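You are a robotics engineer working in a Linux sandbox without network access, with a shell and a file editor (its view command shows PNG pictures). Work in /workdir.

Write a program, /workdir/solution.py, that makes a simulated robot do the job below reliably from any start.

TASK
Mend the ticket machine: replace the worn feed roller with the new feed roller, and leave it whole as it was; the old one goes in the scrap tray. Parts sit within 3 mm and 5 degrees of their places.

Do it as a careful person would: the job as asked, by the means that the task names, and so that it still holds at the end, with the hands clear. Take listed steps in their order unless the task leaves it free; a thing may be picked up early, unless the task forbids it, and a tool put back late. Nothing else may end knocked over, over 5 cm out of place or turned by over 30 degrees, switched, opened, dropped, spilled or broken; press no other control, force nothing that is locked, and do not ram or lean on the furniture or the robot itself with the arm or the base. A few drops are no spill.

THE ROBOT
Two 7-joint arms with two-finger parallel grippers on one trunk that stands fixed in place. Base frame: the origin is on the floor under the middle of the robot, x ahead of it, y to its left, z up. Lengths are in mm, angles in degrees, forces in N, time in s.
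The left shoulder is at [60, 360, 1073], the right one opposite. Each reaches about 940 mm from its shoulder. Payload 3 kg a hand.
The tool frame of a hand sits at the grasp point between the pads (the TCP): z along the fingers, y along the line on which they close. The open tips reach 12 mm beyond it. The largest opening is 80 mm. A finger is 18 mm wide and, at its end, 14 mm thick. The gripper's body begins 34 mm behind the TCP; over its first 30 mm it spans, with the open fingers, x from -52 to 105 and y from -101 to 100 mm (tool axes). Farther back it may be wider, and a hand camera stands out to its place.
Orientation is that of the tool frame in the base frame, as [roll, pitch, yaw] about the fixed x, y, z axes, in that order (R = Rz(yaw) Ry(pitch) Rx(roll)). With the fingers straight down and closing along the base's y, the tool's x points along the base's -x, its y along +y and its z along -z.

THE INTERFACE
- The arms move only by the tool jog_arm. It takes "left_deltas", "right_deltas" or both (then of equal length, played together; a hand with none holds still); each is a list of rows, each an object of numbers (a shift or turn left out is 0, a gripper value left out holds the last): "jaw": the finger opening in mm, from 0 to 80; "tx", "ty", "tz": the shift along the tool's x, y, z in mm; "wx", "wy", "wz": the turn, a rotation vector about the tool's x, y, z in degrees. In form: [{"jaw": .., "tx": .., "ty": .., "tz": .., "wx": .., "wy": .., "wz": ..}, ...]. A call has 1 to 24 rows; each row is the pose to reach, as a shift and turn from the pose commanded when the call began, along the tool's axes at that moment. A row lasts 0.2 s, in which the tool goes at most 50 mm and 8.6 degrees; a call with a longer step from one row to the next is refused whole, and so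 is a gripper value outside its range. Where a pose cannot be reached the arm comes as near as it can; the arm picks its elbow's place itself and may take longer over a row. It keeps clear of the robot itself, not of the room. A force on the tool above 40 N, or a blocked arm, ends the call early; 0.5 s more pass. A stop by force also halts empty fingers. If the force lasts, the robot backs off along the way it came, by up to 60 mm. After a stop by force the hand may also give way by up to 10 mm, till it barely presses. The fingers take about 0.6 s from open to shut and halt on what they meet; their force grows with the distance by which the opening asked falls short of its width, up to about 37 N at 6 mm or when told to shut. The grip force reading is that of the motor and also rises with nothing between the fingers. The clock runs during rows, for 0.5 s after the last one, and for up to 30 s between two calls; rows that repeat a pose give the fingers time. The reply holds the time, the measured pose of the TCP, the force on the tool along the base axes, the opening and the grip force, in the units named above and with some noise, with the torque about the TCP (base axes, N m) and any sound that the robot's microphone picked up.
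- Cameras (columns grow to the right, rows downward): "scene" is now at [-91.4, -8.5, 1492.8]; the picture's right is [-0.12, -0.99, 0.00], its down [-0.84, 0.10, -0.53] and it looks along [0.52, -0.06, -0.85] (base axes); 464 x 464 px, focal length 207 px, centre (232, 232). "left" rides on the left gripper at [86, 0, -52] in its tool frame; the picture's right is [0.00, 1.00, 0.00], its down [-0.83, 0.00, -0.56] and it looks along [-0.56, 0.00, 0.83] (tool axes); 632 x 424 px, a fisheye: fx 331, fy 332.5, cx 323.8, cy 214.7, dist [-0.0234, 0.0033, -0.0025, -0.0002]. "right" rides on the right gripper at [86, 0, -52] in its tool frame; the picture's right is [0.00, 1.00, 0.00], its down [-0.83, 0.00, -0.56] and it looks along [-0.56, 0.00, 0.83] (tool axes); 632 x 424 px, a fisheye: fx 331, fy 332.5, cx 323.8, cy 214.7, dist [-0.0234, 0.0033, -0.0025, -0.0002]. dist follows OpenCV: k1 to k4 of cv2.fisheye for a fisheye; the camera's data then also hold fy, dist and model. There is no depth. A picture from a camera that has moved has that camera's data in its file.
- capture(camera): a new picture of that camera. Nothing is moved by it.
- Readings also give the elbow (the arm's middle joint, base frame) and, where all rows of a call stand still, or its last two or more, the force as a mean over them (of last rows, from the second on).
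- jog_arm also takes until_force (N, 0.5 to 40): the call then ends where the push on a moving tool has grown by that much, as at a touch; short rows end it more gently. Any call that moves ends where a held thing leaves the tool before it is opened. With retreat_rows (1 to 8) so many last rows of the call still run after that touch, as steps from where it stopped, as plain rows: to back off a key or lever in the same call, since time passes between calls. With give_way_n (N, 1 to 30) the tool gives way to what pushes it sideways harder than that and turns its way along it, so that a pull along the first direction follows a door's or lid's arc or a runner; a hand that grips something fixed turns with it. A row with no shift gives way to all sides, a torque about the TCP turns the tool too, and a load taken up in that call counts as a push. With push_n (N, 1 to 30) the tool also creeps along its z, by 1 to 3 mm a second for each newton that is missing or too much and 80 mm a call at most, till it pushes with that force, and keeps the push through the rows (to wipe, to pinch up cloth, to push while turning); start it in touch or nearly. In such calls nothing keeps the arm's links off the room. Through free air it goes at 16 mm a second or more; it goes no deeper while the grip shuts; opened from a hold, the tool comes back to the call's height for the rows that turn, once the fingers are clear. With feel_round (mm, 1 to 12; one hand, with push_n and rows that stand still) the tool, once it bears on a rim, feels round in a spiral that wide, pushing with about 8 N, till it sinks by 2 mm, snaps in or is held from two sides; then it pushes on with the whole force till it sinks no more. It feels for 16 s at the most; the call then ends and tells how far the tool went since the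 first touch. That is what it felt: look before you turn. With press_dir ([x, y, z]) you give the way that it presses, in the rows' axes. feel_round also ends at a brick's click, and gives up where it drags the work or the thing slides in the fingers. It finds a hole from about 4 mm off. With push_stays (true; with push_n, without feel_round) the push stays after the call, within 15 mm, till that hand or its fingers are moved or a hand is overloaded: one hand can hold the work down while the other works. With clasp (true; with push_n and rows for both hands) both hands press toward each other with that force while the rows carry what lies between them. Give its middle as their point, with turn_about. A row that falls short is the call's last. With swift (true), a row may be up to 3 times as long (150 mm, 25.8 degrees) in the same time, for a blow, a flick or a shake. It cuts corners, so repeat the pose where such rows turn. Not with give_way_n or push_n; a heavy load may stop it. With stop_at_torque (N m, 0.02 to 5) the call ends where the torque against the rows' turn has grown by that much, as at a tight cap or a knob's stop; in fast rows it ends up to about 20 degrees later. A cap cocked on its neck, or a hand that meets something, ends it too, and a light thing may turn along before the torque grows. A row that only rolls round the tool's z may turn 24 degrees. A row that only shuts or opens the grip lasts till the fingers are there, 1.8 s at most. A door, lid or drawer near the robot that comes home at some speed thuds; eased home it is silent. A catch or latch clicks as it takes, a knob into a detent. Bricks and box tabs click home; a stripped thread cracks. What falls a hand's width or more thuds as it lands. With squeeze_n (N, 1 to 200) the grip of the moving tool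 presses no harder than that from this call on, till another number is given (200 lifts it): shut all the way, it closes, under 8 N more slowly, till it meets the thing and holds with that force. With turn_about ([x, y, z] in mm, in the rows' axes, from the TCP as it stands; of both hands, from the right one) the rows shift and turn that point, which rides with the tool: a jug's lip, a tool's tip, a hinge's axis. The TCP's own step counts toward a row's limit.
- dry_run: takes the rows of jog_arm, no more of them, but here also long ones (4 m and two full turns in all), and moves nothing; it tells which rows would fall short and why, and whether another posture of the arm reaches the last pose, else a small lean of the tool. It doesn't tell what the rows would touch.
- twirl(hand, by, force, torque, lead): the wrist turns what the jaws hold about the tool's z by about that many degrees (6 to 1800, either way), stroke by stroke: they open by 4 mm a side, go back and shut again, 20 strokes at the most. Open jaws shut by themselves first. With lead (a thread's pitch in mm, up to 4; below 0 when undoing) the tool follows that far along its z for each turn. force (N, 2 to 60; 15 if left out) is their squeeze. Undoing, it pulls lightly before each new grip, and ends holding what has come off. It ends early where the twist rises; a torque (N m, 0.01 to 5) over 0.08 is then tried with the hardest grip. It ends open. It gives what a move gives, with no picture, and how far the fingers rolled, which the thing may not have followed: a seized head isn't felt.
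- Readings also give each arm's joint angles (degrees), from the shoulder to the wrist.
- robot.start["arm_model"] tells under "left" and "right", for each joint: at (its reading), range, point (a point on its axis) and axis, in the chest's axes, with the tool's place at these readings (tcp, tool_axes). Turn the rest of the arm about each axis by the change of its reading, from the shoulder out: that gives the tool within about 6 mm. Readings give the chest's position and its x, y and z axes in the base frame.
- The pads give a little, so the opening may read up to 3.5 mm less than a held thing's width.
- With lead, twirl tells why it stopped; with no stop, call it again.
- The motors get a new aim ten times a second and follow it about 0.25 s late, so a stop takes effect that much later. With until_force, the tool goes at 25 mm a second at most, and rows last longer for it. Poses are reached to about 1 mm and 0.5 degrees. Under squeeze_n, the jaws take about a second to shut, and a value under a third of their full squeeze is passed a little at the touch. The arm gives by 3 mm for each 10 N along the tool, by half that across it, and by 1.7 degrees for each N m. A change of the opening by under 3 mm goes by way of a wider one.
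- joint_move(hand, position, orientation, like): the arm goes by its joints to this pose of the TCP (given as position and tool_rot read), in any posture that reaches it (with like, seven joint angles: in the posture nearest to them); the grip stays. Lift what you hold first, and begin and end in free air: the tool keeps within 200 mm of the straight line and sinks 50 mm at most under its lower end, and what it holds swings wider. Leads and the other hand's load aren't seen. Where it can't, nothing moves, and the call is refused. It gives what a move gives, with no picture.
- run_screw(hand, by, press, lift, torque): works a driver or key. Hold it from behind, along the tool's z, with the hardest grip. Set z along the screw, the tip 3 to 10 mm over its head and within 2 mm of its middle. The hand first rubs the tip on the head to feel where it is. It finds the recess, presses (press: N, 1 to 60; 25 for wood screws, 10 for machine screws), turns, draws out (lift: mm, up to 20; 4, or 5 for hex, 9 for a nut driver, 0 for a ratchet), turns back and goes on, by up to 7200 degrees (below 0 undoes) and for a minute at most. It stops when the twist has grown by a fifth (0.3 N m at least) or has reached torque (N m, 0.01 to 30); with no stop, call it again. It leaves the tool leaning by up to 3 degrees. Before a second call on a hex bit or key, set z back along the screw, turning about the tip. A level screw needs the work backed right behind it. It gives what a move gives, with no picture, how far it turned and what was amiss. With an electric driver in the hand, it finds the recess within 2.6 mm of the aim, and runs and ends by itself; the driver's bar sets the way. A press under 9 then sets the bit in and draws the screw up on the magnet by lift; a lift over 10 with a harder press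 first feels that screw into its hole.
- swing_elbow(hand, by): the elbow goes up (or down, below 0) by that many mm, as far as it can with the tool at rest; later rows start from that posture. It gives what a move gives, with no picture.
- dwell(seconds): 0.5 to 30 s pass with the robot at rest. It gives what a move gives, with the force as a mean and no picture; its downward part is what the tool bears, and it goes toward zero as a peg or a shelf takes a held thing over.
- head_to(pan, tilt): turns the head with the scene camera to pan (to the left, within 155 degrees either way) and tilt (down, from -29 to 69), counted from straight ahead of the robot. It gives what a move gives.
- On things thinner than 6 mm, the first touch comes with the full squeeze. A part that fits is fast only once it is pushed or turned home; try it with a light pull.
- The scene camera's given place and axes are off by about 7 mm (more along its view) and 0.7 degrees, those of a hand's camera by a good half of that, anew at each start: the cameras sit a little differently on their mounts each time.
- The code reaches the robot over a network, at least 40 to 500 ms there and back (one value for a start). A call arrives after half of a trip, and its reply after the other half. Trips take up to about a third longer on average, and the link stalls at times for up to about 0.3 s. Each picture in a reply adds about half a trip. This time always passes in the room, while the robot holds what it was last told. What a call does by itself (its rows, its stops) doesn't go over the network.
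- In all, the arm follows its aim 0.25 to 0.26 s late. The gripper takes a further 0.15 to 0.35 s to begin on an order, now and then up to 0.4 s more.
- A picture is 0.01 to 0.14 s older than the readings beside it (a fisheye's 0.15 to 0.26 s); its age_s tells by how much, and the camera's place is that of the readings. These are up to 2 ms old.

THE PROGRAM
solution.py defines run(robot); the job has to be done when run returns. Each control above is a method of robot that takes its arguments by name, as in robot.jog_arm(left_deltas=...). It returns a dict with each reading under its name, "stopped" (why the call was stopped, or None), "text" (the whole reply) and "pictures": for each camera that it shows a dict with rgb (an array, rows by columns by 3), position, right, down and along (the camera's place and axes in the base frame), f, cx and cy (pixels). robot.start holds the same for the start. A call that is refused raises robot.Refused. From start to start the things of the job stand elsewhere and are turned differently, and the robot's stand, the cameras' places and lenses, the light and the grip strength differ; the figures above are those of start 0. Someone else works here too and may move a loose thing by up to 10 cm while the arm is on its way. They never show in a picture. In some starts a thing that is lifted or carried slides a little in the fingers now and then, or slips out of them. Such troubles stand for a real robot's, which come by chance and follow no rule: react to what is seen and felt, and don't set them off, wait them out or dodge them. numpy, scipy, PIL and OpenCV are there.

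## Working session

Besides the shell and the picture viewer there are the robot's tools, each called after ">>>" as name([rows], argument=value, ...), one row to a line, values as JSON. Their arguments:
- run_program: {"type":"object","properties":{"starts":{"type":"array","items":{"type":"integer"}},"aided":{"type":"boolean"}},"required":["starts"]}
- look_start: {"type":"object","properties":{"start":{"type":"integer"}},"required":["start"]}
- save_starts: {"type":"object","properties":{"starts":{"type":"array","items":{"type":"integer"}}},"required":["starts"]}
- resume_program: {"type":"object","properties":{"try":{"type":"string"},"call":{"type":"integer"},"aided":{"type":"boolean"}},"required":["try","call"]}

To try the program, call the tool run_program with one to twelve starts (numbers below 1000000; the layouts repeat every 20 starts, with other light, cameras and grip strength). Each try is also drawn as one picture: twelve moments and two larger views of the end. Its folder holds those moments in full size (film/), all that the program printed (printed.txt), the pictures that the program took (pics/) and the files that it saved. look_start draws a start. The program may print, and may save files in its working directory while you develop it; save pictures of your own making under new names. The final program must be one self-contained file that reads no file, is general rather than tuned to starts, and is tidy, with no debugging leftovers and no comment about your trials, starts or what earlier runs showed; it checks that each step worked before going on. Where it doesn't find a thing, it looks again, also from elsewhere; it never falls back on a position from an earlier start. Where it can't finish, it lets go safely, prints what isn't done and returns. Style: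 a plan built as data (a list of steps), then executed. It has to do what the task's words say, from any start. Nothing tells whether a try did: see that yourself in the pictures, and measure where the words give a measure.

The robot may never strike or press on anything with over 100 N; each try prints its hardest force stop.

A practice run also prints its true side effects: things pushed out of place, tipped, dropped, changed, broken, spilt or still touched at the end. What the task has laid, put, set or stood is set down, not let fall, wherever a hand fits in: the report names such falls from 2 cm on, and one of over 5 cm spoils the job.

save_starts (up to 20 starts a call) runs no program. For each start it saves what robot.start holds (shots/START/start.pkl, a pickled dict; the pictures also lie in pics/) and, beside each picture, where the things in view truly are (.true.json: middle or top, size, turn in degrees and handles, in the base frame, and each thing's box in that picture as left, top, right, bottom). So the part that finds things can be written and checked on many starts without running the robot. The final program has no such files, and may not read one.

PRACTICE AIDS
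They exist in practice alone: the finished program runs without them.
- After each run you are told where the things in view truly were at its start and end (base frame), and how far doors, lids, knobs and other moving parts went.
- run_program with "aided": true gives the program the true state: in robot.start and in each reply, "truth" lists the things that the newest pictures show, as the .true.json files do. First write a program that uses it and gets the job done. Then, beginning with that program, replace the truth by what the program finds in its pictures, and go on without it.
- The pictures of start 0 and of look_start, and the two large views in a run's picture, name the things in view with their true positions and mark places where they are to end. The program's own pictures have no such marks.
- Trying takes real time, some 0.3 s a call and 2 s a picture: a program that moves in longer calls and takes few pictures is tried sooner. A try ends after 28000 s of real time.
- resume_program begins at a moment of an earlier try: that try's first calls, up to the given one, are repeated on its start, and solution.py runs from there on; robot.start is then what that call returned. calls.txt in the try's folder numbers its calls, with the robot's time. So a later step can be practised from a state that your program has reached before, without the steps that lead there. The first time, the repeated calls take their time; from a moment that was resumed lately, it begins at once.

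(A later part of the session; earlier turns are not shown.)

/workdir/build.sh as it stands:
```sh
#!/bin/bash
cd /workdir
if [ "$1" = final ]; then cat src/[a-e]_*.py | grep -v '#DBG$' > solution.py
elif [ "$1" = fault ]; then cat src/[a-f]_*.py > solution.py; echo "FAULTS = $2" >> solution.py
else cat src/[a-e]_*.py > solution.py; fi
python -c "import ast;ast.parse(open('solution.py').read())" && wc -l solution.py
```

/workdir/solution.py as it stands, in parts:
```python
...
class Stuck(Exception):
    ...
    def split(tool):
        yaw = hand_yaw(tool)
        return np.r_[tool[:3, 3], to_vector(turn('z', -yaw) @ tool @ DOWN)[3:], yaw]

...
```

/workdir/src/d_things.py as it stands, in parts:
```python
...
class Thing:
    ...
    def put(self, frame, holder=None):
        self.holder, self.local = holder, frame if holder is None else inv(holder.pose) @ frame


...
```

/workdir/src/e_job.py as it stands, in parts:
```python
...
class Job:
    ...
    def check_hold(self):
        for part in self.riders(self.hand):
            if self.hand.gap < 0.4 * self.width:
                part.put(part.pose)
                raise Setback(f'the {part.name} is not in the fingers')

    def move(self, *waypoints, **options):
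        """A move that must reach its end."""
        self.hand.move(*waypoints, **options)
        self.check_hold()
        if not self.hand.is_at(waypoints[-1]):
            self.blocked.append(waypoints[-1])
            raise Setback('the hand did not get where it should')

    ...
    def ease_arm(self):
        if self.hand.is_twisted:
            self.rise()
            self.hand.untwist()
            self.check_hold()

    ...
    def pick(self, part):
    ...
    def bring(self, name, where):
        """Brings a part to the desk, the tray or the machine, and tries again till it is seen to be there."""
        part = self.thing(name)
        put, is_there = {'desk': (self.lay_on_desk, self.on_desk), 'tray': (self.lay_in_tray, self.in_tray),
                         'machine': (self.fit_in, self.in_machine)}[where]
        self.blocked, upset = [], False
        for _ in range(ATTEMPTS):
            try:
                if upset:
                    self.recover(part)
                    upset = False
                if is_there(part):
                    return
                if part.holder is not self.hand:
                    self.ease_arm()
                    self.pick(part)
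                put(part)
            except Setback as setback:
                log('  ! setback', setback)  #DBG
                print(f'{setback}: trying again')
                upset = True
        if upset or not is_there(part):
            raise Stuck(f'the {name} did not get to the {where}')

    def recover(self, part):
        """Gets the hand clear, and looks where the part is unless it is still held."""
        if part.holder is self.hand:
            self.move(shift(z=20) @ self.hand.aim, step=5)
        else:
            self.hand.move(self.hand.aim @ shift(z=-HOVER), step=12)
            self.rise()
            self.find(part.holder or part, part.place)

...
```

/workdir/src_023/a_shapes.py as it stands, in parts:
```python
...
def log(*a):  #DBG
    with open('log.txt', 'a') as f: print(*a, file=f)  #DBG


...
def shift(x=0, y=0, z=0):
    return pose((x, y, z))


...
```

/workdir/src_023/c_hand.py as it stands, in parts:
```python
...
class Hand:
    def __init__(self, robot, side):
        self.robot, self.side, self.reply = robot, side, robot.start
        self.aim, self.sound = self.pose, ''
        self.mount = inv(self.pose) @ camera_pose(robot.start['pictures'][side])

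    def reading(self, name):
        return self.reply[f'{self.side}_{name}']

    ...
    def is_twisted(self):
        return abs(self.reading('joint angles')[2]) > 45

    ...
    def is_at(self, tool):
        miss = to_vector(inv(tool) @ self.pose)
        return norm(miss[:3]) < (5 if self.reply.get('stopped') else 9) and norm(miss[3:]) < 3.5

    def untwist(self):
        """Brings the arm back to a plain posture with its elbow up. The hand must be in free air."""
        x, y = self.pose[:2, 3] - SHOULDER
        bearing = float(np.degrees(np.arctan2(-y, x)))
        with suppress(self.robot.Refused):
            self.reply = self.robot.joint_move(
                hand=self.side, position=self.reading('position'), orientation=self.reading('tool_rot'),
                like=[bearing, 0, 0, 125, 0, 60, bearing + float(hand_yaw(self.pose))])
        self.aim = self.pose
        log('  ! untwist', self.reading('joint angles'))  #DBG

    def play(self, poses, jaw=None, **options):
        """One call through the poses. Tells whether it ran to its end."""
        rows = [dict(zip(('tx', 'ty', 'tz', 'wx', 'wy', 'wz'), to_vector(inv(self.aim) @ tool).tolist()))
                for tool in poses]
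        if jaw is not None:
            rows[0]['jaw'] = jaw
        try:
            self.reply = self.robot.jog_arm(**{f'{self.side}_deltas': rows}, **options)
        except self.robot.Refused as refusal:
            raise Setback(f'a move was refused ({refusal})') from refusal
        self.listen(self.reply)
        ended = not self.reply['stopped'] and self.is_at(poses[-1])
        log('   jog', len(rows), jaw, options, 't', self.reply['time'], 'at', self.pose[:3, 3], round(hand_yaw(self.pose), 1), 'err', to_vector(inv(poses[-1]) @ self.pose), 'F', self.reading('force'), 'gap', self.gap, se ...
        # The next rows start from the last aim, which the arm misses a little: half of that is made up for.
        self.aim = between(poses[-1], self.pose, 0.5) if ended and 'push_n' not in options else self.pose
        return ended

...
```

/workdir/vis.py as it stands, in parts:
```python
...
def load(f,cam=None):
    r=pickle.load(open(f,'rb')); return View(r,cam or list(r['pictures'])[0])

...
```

View /workdir/runs/024_start43/film.png

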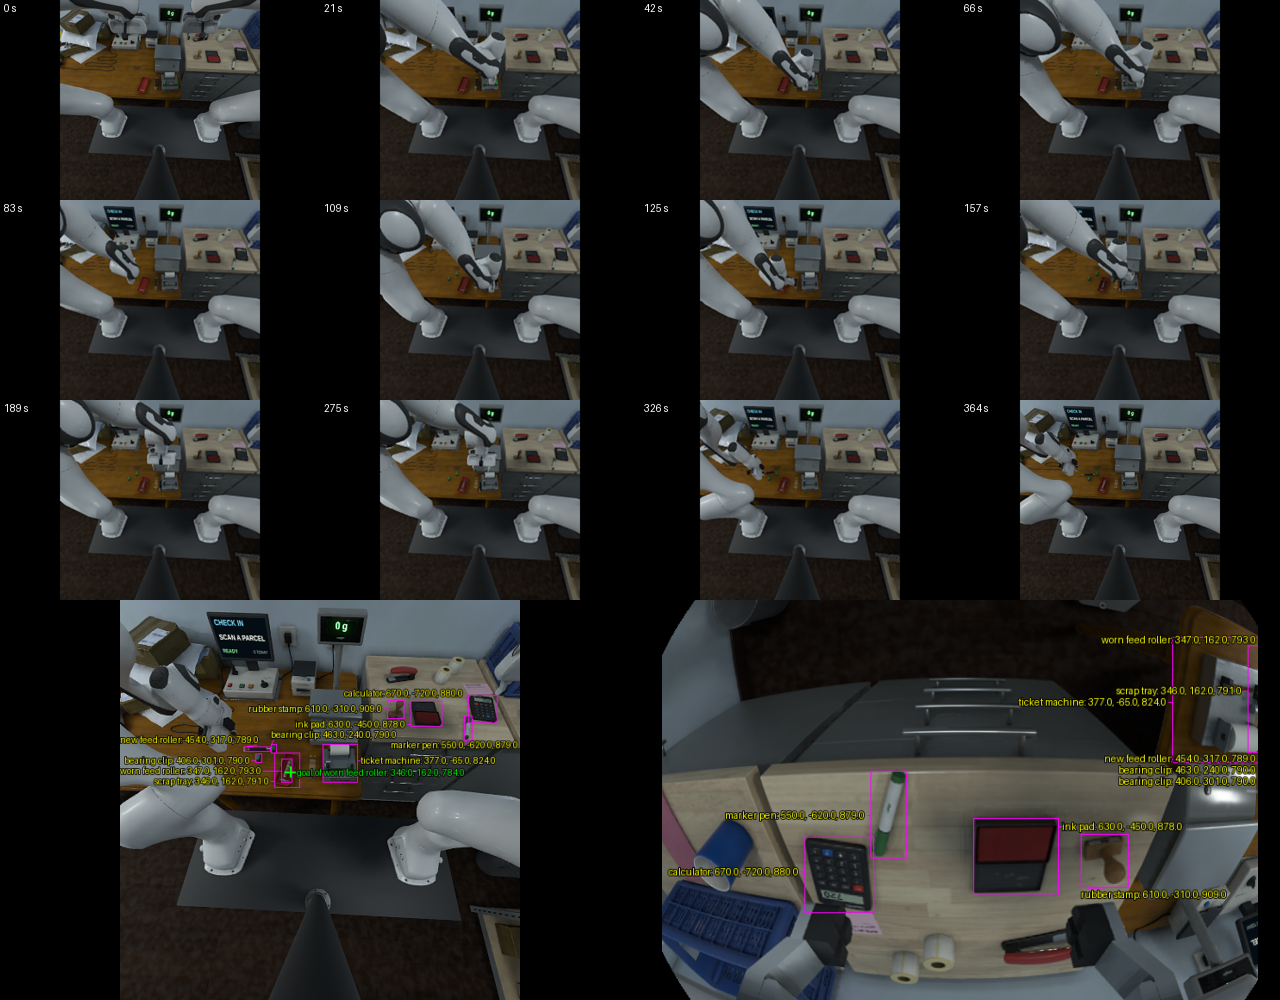

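```bash
cd /workdir && python - <<'EOF'
import pickle,glob
for r in sorted(glob.glob('runs/01[48]_*')+glob.glob('runs/02[34]_*')):
    js=[]
    for f in sorted(glob.glob(r+'/v*.pkl')):
        d=pickle.load(open(f,'rb')); 
        if 5<d['left_finger_gap']<40 : js.append(d['left_joint angles'][2])
    print(r[5:],min(js),max(js), open(r+'/log.txt').read().count('untwist'))
EOF
python - <<'EOF'
p='/workdir/src/e_job.py'; s=open(p).read()
s=s.replace('''                    self.pick(part)
                put(part)''','''                    self.pick(part)
                self.ease_arm()
                put(part)''')
s=s.replace('''            self.move(shift(z=20) @ self.hand.aim, step=5)
        else:''','''            self.hand.move(shift(z=20) @ self.hand.aim, step=5)
            self.check_hold()
        else:''')
open(p,'w').write(s)
p='/workdir/src/c_hand.py'; s=open(p).read()
s=s.replace("self.aim, self.sound = self.pose, ''","self.aim, self.sound, self.fell_short = self.pose, '', False")
s=s.replace("return abs(self.reading('joint angles')[2]) > 45","return self.fell_short or abs(self.reading('joint angles')[2]) > 45")
s=s.replace("""        self.aim = self.pose
        log('  ! untwist'""","""        self.aim, self.fell_short = self.pose, False
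        log('  ! untwist'""")
s=s.replace("""        ended = not self.reply['stopped'] and self.is_at(poses[-1])
""","""        is_free = not self.reply['stopped'] and 'push_n' not in options
        ended = is_free and self.is_at(poses[-1])
        self.fell_short = is_free and not ended
""")
s=s.replace("if ended and 'push_n' not in options else self.pose","if ended else self.pose")
open(p,'w').write(s)
EOF
grep -n "hand.play\|self.play" src/*.py
```

```text
014_start20 12.2 31.5 0
014_start21 0.1 24.5 0
014_start22 2.4 22.5 0
014_start23 2.7 24.3 0
018_start25 6.4 27.7 0
018_start26 -9.5 27.4 0
018_start27 10.5 36.7 0
018_start28 10.4 32.5 0
023_start40 -73.8 14.3 1
023_start41 -2.2 23.8 0
023_start42 -19.6 45.2 0
023_start43 4.8 25.0 0
023_start44 -38.9 42.6 1
023_start45 -11.6 32.3 0
024_start43 -48.0 25.6 0
024_start46 9.9 39.4 0
024_start47 -3.0 25.8 0
024_start48 6.0 50.5 0
src/c_hand.py:121:        return all(self.play(poses[k:k + 20], jaw, **options) for k in range(0, len(poses), 20))
src/c_hand.py:124:        self.play([self.aim] * 4, jaw)
src/c_hand.py:129:        self.play(poses, push_n=force, press_dir=(-self.aim[2, :3]).tolist(), **options)
```

```bash
cd /workdir && ./build.sh fault "[[('drop','new roller',1,(0.3,0.45))],[('drop','gear side clip',1,(0.1,0.6)),('drop','far side clip',2,(0.2,0.7)),('drop','gear side clip',2,(0.3,0.9))]]"
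```

```text
1361 solution.py
```

>>> run_program(starts=[43,40,49,50,51,52], aided=true)

```text
start 43: the program ran to its end; ended at 693 s after 247 calls; force stops 0; side effects: none; picture: runs/025_start43/film.png
truly, at the start (base frame, mm): ticket machine middle [377.0, -65.0, 824.0], turned -86.0 degrees; new feed roller middle [362.0, 54.0, 799.0], turned -90.0 degrees; bearing clip middle [339.0, -18.0, 846.0], turned -86.0 degrees; bearing clip middle [346.0, -117.0, 846.0], turned -86.0 degrees; worn feed roller middle [341.0, -63.0, 831.0], turned 4.0 degrees; kiosk scrap top [346.0, 162.0, 784.0], turned -101.0 degrees; rubber stamp middle [610.0, -310.0, 909.0], turned -80.0 degrees; parcel scale tare button middle [526.0, -100.0, 844.0], slid to -0.0 (shut 0.0, open 2.0); parcel scale middle [645.0, -40.0, 970.0], turned -90.0 degrees; ink pad middle [630.0, -450.0, 878.0], turned -90.0 degrees; scrap tray middle [346.0, 162.0, 791.0], turned -101.0 degrees; stapler arm middle [870.0, -372.0, 911.0], turned to -0.0 degrees (shut 0.0, open 9.0)
truly, at the end (base frame, mm): ticket machine middle [376.0, -61.0, 824.0], turned -87.0 degrees; new feed roller middle [341.0, -58.0, 831.0], turned 3.0 degrees; bearing clip middle [339.0, -14.0, 846.0], turned -87.0 degrees; bearing clip middle [344.0, -113.0, 846.0], turned -88.0 degrees; worn feed roller middle [347.0, 163.0, 792.0], turned 79.0 degrees; kiosk scrap top [347.0, 162.0, 784.0], turned -101.0 degrees; scrap tray middle [347.0, 162.0, 791.0], turned -101.0 degrees; marker pen middle [550.0, -620.0, 879.0], turned -20.0 degrees; ink pad middle [630.0, -450.0, 878.0], turned -90.0 degrees; rubber stamp middle [610.0, -310.0, 909.0], turned -80.0 degrees; parcel scale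 tare button middle [526.0, -100.0, 844.0], slid to -0.0 (shut 0.0, open 2.0); parcel scale middle [645.0, -40.0, 970.0], turned -90.0 degrees; calculator middle [670.0, -720.0, 880.0], turned -98.0 degrees
truly, parts that move: parcel scale tare button slides from 0 (shut) to 2 (open) mm: -0 at the start, -0 to -0 on the way, -0 at the end; stapler arm turns from 0 (shut) to 9 (open) degrees: -0 at the start, -0 to -0 on the way, -0 at the end
faults [('drop', 'new roller', 1, (0.3, 0.45)), ('drop', 'far side clip', 2, (0.2, 0.7))]
injected drop: trying again
the new roller had to be dragged free: trying again
the new roller did not go home: trying again
injected drop: trying again
the far side clip did not go home: trying again
Done: the new roller is clipped in, and the worn one is in the scrap tray.

start 40: the program ran to its end; ended at 590 s after 246 calls; force stops 0; side effects: none; picture: runs/025_start40/film.png
truly, at the start (base frame, mm): ticket machine middle [386.0, -154.0, 824.0], turned -97.0 degrees; new feed roller middle [412.0, -46.0, 799.0], turned -90.0 degrees; bearing clip middle [358.0, -100.0, 846.0], turned -97.0 degrees; bearing clip middle [345.0, -199.0, 846.0], turned -97.0 degrees; worn feed roller middle [352.0, -144.0, 831.0], turned -7.0 degrees; kiosk scrap top [389.0, 51.0, 784.0], turned -62.0 degrees; rubber stamp middle [660.0, -410.0, 909.0], turned -80.0 degrees; ink pad middle [680.0, -550.0, 878.0], turned -90.0 degrees; parcel scale tare button middle [576.0, -200.0, 844.0], slid to -0.0 (shut 0.0, open 2.0); scrap tray middle [389.0, 51.0, 791.0], turned -62.0 degrees; parcel scale middle [695.0, -140.0, 970.0], turned -90.0 degrees; marker pen middle [600.0, -720.0, 879.0], turned -20.0 degrees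; stapler arm middle [920.0, -472.0, 911.0], turned to -0.0 degrees (shut 0.0, open 9.0); stapler middle [920.0, -470.0, 886.0], turned -75.0 degrees
truly, at the end (base frame, mm): ticket machine middle [385.0, -154.0, 824.0], turned -97.0 degrees; new feed roller middle [352.0, -144.0, 831.0], turned 174.0 degrees; bearing clip middle [356.0, -100.0, 846.0], turned -97.0 degrees; bearing clip middle [345.0, -199.0, 846.0], turned 83.0 degrees; worn feed roller middle [389.0, 52.0, 793.0], turned -61.0 degrees; kiosk scrap top [389.0, 51.0, 784.0], turned -61.0 degrees; scrap tray middle [389.0, 51.0, 791.0], turned -61.0 degrees; rubber stamp middle [660.0, -410.0, 909.0], turned -80.0 degrees; ink pad middle [680.0, -550.0, 878.0], turned -90.0 degrees; marker pen middle [600.0, -720.0, 879.0], turned -20.0 degrees; parcel scale tare button middle [576.0, -200.0, 844.0], slid to -0.0 (shut 0.0, open 2.0); parcel scale middle [695.0, -140.0, 970.0], turned -90.0 degrees
truly, parts that move: parcel scale tare button slides from 0 (shut) to 2 (open) mm: -0 at the start, -0 to -0 on the way, -0 at the end; stapler arm turns from 0 (shut) to 9 (open) degrees: -0 at the start, -0 to -0 on the way, -0 at the end
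faults [('drop', 'new roller', 1, (0.3, 0.45)), ('drop', 'far side clip', 2, (0.2, 0.7))]
injected drop: trying again
injected drop: trying again
Done: the new roller is clipped in, and the worn one is in the scrap tray.

start 49: the program ran to its end; ended at 479 s after 179 calls; force stops 0; side effects: none; picture: runs/025_start49/film.png
truly, at the start (base frame, mm): ticket machine middle [492.0, 35.0, 824.0], turned -95.0 degrees; new feed roller middle [462.0, 154.0, 799.0], turned -90.0 degrees; bearing clip middle [462.0, 87.0, 846.0], turned -95.0 degrees; bearing clip middle [453.0, -11.0, 846.0], turned -95.0 degrees; worn feed roller middle [457.0, 43.0, 831.0], turned -5.0 degrees; kiosk scrap top [462.0, 245.0, 784.0], turned -80.0 degrees; rubber stamp middle [710.0, -210.0, 909.0], turned -80.0 degrees; parcel scale tare button middle [626.0, 0.0, 844.0], slid to -0.0 (shut 0.0, open 2.0); parcel scale middle [745.0, 60.0, 970.0], turned -90.0 degrees; ink pad middle [730.0, -350.0, 878.0], turned -90.0 degrees; scrap tray middle [462.0, 245.0, 791.0], turned -80.0 degrees
truly, at the end (base frame, mm): ticket machine middle [492.0, 35.0, 824.0], turned -95.0 degrees; new feed roller middle [458.0, 44.0, 831.0], turned -5.0 degrees; bearing clip middle [462.0, 88.0, 846.0], turned -95.0 degrees; bearing clip middle [453.0, -11.0, 846.0], turned -95.0 degrees; worn feed roller middle [463.0, 245.0, 792.0], turned 99.0 degrees; kiosk scrap top [462.0, 245.0, 784.0], turned -80.0 degrees; scrap tray middle [462.0, 245.0, 791.0], turned -80.0 degrees; marker pen middle [650.0, -520.0, 879.0], turned -20.0 degrees; parcel scale tare button middle [626.0, 0.0, 844.0], slid to -0.0 (shut 0.0, open 2.0); parcel scale middle [745.0,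 60.0, 970.0], turned -90.0 degrees; ink pad middle [730.0, -350.0, 878.0], turned -90.0 degrees
truly, parts that move: parcel scale tare button slides from 0 (shut) to 2 (open) mm: -0 at the start, -0 to -0 on the way, -0 at the end
faults [('drop', 'new roller', 1, (0.3, 0.45)), ('drop', 'far side clip', 2, (0.2, 0.7))]
injected drop: trying again
injected drop: trying again
the far side clip had to be dragged free: trying again
Done: the new roller is clipped in, and the worn one is in the scrap tray.

start 50: the program ran to its end; ended at 485 s after 207 calls; force stops 0; side effects: none; picture: runs/025_start50/film.png
truly, at the start (base frame, mm): ticket machine middle [529.0, 38.0, 824.0], turned -92.0 degrees; new feed roller middle [512.0, 154.0, 799.0], turned -90.0 degrees; bearing clip middle [496.0, 89.0, 846.0], turned -92.0 degrees; bearing clip middle [492.0, -10.0, 846.0], turned -92.0 degrees; worn feed roller middle [494.0, 45.0, 831.0], turned -164.0 degrees; kiosk scrap top [488.0, 235.0, 784.0], turned -100.0 degrees; scrap tray middle [488.0, 235.0, 791.0], turned -100.0 degrees; rubber stamp middle [760.0, -210.0, 909.0], turned -80.0 degrees; parcel scale tare button middle [676.0, 0.0, 844.0], slid to -0.0 (shut 0.0, open 2.0); parcel scale middle [795.0, 60.0, 970.0], turned -90.0 degrees; ink pad middle [780.0, -350.0, 878.0], turned -90.0 degrees
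truly, at the end (base frame, mm): ticket machine middle [528.0, 39.0, 824.0], turned -92.0 degrees; new feed roller middle [494.0, 45.0, 831.0], turned -2.0 degrees; bearing clip middle [495.0, 89.0, 846.0], turned 88.0 degrees; bearing clip middle [491.0, -9.0, 846.0], turned -93.0 degrees; worn feed roller middle [487.0, 232.0, 793.0], turned -100.0 degrees; kiosk scrap top [488.0, 235.0, 784.0], turned -100.0 degrees; scrap tray middle [488.0, 235.0, 791.0], turned -100.0 degrees; parcel scale tare button middle [676.0, 0.0, 844.0], slid to -0.0 (shut 0.0, open 2.0); parcel scale middle [795.0, 60.0, 970.0], turned -90.0 degrees; marker pen middle [700.0, -520.0, 879.0], turned -20.0 degrees
truly, parts that move: parcel scale tare button slides from 0 (shut) to 2 (open) mm: -0 at the start, -0 to -0 on the way, -0 at the end
faults [('drop', 'new roller', 1, (0.3, 0.45)), ('drop', 'gear side clip', 2, (0.3, 0.9))]
injected drop: trying again
injected drop: trying again
the gear side clip met something on its way down: trying again
Done: the new roller is clipped in, and the worn one is in the scrap tray.

start 51: the program ran to its end; ended at 544 s after 223 calls; force stops 0; side effects: none; picture: runs/025_start51/film.png
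truly, at the start (base frame, mm): ticket machine middle [458.0, -8.0, 824.0], turned -98.0 degrees; new feed roller middle [462.0, 104.0, 799.0], turned -90.0 degrees; bearing clip middle [430.0, 45.0, 846.0], turned -98.0 degrees; bearing clip middle [417.0, -53.0, 846.0], turned -98.0 degrees; worn feed roller middle [424.0, 2.0, 831.0], turned -8.0 degrees; kiosk scrap top [455.0, 215.0, 784.0], turned -83.0 degrees; parcel scale tare button middle [626.0, -50.0, 844.0], slid to -0.0 (shut 0.0, open 2.0); scrap tray middle [455.0, 215.0, 791.0], turned -83.0 degrees; rubber stamp middle [710.0, -260.0, 909.0], turned -80.0 degrees; parcel scale middle [745.0, 10.0, 970.0], turned -90.0 degrees; ink pad middle [730.0, -400.0, 878.0], turned -90.0 degrees
truly, at the end (base frame, mm): ticket machine middle [455.0, -7.0, 824.0], turned -99.0 degrees; new feed roller middle [421.0, 2.0, 831.0], turned -8.0 degrees; bearing clip middle [428.0, 47.0, 846.0], turned -99.0 degrees; bearing clip middle [413.0, -51.0, 846.0], turned -99.0 degrees; worn feed roller middle [456.0, 215.0, 792.0], turned 96.0 degrees; kiosk scrap top [456.0, 215.0, 784.0], turned -84.0 degrees; scrap tray middle [456.0, 215.0, 791.0], turned -84.0 degrees; marker pen middle [650.0, -570.0, 879.0], turned -20.0 degrees; parcel scale tare button middle [626.0, -50.0, 844.0], slid to -0.0 (shut 0.0, open 2.0); parcel scale middle [745.0, 10.0, 970.0], turned -90.0 degrees; ink pad middle [730.0, -400.0, 878.0], turned -90.0 degrees
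truly, parts that move: parcel scale tare button slides from 0 (shut) to 2 (open) mm: -0 at the start, -0 to -0 on the way, -0 at the end
faults [('drop', 'new roller', 1, (0.3, 0.45)), ('drop', 'far side clip', 2, (0.2, 0.7))]
injected drop: trying again
injected drop: trying again
Done: the new roller is clipped in, and the worn one is in the scrap tray.

start 52: the program ran to its end; ended at 583 s after 240 calls; force stops 0; side effects: none; picture: runs/025_start52/film.png
truly, at the start (base frame, mm): ticket machine middle [415.0, 49.0, 824.0], turned -92.0 degrees; new feed roller middle [412.0, 154.0, 799.0], turned -90.0 degrees; bearing clip middle [381.0, 100.0, 846.0], turned -92.0 degrees; bearing clip middle [378.0, 1.0, 846.0], turned -92.0 degrees; worn feed roller middle [380.0, 56.0, 831.0], turned -164.0 degrees; kiosk scrap top [445.0, 227.0, 784.0], turned -90.0 degrees; rubber stamp middle [660.0, -210.0, 909.0], turned -80.0 degrees; parcel scale tare button middle [576.0, 0.0, 844.0], slid to -0.0 (shut 0.0, open 2.0); parcel scale middle [695.0, 60.0, 970.0], turned -90.0 degrees; ink pad middle [680.0, -350.0, 878.0], turned -90.0 degrees; scrap tray middle [445.0, 227.0, 791.0], turned -90.0 degrees; stapler arm middle [920.0, -272.0, 911.0], turned to -0.0 degrees (shut 0.0, open 9.0)
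truly, at the end (base frame, mm): ticket machine middle [414.0, 50.0, 824.0], turned -92.0 degrees; new feed roller middle [379.0, 57.0, 831.0], turned 178.0 degrees; bearing clip middle [381.0, 101.0, 846.0], turned -93.0 degrees; bearing clip middle [377.0, 2.0, 846.0], turned -93.0 degrees; worn feed roller middle [446.0, 228.0, 792.0], turned 90.0 degrees; kiosk scrap top [445.0, 227.0, 784.0], turned -90.0 degrees; scrap tray middle [445.0, 227.0, 791.0], turned -90.0 degrees; marker pen middle [600.0, -520.0, 879.0], turned -20.0 degrees; parcel scale tare button middle [576.0, 0.0, 844.0], slid to -0.0 (shut 0.0, open 2.0); parcel scale middle [695.0, 60.0, 970.0], turned -90.0 degrees; ink pad middle [680.0, -350.0, 878.0], turned -90.0 degrees; calculator middle [720.0, -620.0, 880.0], turned -98.0 degrees
truly, parts that move: parcel scale tare button slides from 0 (shut) to 2 (open) mm: -0 at the start, -0 to -0 on the way, -0 at the end; stapler arm turns from 0 (shut) to 9 (open) degrees: -0 at the start, -0 to -0 on the way, -0 at the end
faults [('drop', 'new roller', 1, (0.3, 0.45)), ('drop', 'far side clip', 2, (0.2, 0.7))]
injected drop: trying again
injected drop: trying again
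Done: the new roller is clipped in, and the worn one is in the scrap tray.
```

```bash
cd /workdir && for d in runs/025_*; do echo -n "$d "; grep -E "^   jog|! press " $d/log.txt | grep -oE "(snap|pop|thud)[a-z, ]*$|! press " | tr '\n' '|'; echo; done; grep -B9 "did not go home" runs/025_start43/log.txt | grep -v "^   view" | cut -c1-280; grep -B6 "met something" runs/025_start50/log.txt | cut -c1-250
```

```text
runs/025_start40 pop|pop|thud|snap|snap|
runs/025_start43 pop|pop|thud|! press |snap|snap|
runs/025_start49 pop|pop|snap|snap|
runs/025_start50 pop|pop|snap|pop|! press |pop|snap|snap|
runs/025_start51 pop|pop|snap|snap|
runs/025_start52 pop|pop|snap|snap|
  measure 0.82 change [-0.1  -0.01  0.11  0.    0.02  0.04] held new roller [346.3 -60.6 860.7] yaw 3.7 lean 90 TRUE off [ 0.3  0.4 -0.3] yaw 4.0 tilt 90
  measure 0.68 change [-1.3  -1.    0.    0.    0.    0.17] ticket machine [377.  -65.2 824.1] yaw 3.8 lean 0 TRUE off [ 0.  -0.2  0.1] yaw -86.0 tilt 0 
  roomiest 1.6 1.7 (4, -86, (0, 24.8, None, None))
   jog 4 None {'until_force': 6} t 401.9 at [342.3 -69.  854.9] -86.3 err [-1.22  0.45 -0.2  -0.04 -0.05  0.1 ] F [0.1, -0.4, -0.3] gap 15.7  
   jog 13 None {'until_force': 3} t 404.3 at [342.  -68.9 842.8] -86.0 err [ -1.08   0.86 -10.09  -0.04  -0.03  -0.2 ] F [0.0, 0.1, 0.1] gap 15.7 stopped in row 8 (left hand): the force on the tool changed by as much as was asked; the commanded pose now lies on the row's line, as
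  after touch [ 0.14 -1.11  7.13]
   jog 6 None {'push_n': 8, 'press_dir': [-0.001745328365898316, -0.0714973354358786, 0.9974392637421411], 'feel_round': 3} t 422.9 at [341.4 -64.  835.1] -87.0 err [ 4.92 -0.81  7.67  0.   -0.37  0.98] F [-1.7, 8.3, 6.8] gap 15.6  
  after feel [-0.13  3.79 -0.58]
  ! setback the new roller did not go home
--
  roomiest 0.7 4.8 (18, -87, (0, np.float64(37.8), None, None))
   jog 6 None {'until_force': 6} t 523.1 at [ 344.2 -114.5  860.4] -87.2 err [-0.7  -0.25  0.15 -0.02  0.05 -0.18] F [0.2, -1.1, -0.1] gap 32.7  
   jog 8 None {'until_force': 3} t 524.6 at [ 344.1 -113.8  860. ] -87.2 err [ -3.89  -0.37 -12.06  -0.02   0.05  -0.18] F [0.0, 1.2, 0.7] gap 32.7 stopped in row 3 (left hand): the force on the tool changed by as much as was asked; the commanded pose now lies on the row's line, 
  after touch [-0.33 -0.01  9.68]
   jog 6 None {'push_n': 8, 'press_dir': [0.3056953049631057, 0.004985315063229578, 0.9521163411880054], 'feel_round': 3} t 532.7 at [ 342.9 -123.8  838.3] -87.1 err [-2.82 -1.58 23.7  -1.95  0.19  0.48] F [0.1, -0.5, 1.2] gap 32.7 stopped in row 6 (left hand): it sank and bears 
  after feel [ -1.81  -9.93 -12.06]
  measure 0.67 change [-3.95  0.21  1.3  -0.31  6.47 -0.08] held far side clip [ 342.  -125.5  834.2] yaw 3.1 lean 7 TRUE off [-1.   2.5  2.2] yaw -88.0 tilt 18
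  after look [ -1.56 -13.63 -11.84]
  ! setback the far side clip did not go home
  roomiest 8.1 4.0 (50, -45, (np.float64(5.853663767739796), np.float64(48.8), None, None))
   jog 17 None {} t 379.4 at [627.7 293.5 824.1] -44.8 err [-0.21 -0.17 -0.45  0.3   0.2  -0.  ] F [0.6, 0.4, 0.1] gap 32.8  
   view 46
  measure 0.91 change [ 0.16  0.07  0.   -0.09  0.58 -0.07] held gear side clip [622.  299.5 817.6] yaw 45.1 lean 14 TRUE off [ 0.   0.5 -0.4] yaw 135.0 tilt 15
   jog 6 None {'until_force': 3} t 381.9 at [630.8 296.4 808.6] -44.6 err [ 3.27  4.13 -3.49  0.02 -0.32 -0.59] F [-1.4, -8.1, -1.5] gap 32.8 stopped in row 6 (left hand): the arm was blocked (hand on something outside); the commanded pose is now the
  down 9.7
  ! setback the gear side clip met something on its way down
```

```bash
cd /workdir && ./build.sh final && awk 'length>120{print FILENAME": "FNR": "length": "$0}' solution.py; python -m pyflakes solution.py 2>&1 | head; python - <<'EOF'
import ast,re,collections
s=open('solution.py').read(); t=ast.parse(s)
names=set()
for n in ast.walk(t):
    if isinstance(n,(ast.FunctionDef,ast.ClassDef)): names.add(n.name)
    if isinstance(n,ast.Name) and isinstance(n.ctx,ast.Store): names.add(n.id)
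    if isinstance(n,ast.Attribute) and isinstance(n.ctx,ast.Store): names.add(n.attr)
    if isinstance(n,ast.alias): names.add(n.name)
    if isinstance(n,ast.arg): names.add(n.arg)
for k in sorted(names):
    if len(re.findall(r'\b'+re.escape(k)+r'\b',s))<2: print('once',k)
EOF
grep -n -i -E "log\(|pickle|open\(|truth|start [0-9]|trial|debug" solution.py; grep -n -B1 -A1 '^$' solution.py | head -0; python - <<'EOF'
L=open('/workdir/solution.py').read().split('\n')
for i in range(2,len(L)):
    if L[i].startswith('    ') and L[i-1]=='' and L[i-2]=='': print('double blank before',i+1,L[i])
    if L[i]==''and L[i-1]==''and L[i-2]=='': print('triple blank',i+1)
EOF
```

```text
1282 solution.py
solution.py: 402: 121:             score = sum(weight * cv2.matchTemplate(maps[height + rise][cue], np.float32(mask / mask.sum()), cv2.TM_CCORR)
solution.py: 700: 121:         return [(way, 0.4 * self.slant(way) + 60 * round(lean(way[:3, 2]) / 90)) for way in ways if self.slant(way) < 26]
solution.py: 933: 129:                     fits = [self.fitted(part, [view], tool @ slide @ part.local, GRIPPED, axes=tool[:3, :3]) for slide in slides]
solution.py: 1057: 142:             goals.append((pose(place - (0, 0, apply(frame, points)[:, 2].min())) @ frame, cost + 3 * (yaw > 90 and isinstance(part, Roller))))
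python3.13: No module named pyflakes
once POST_TOP
once run
285:        light = ramp(np.log(total / np.percentile(total, 90)), -0.95, -0.35)
481:            contrasts.append(np.log((outer + 1) / (inner + 1)))
double blank before 770     # ------------------------------------------------------------ moving
```

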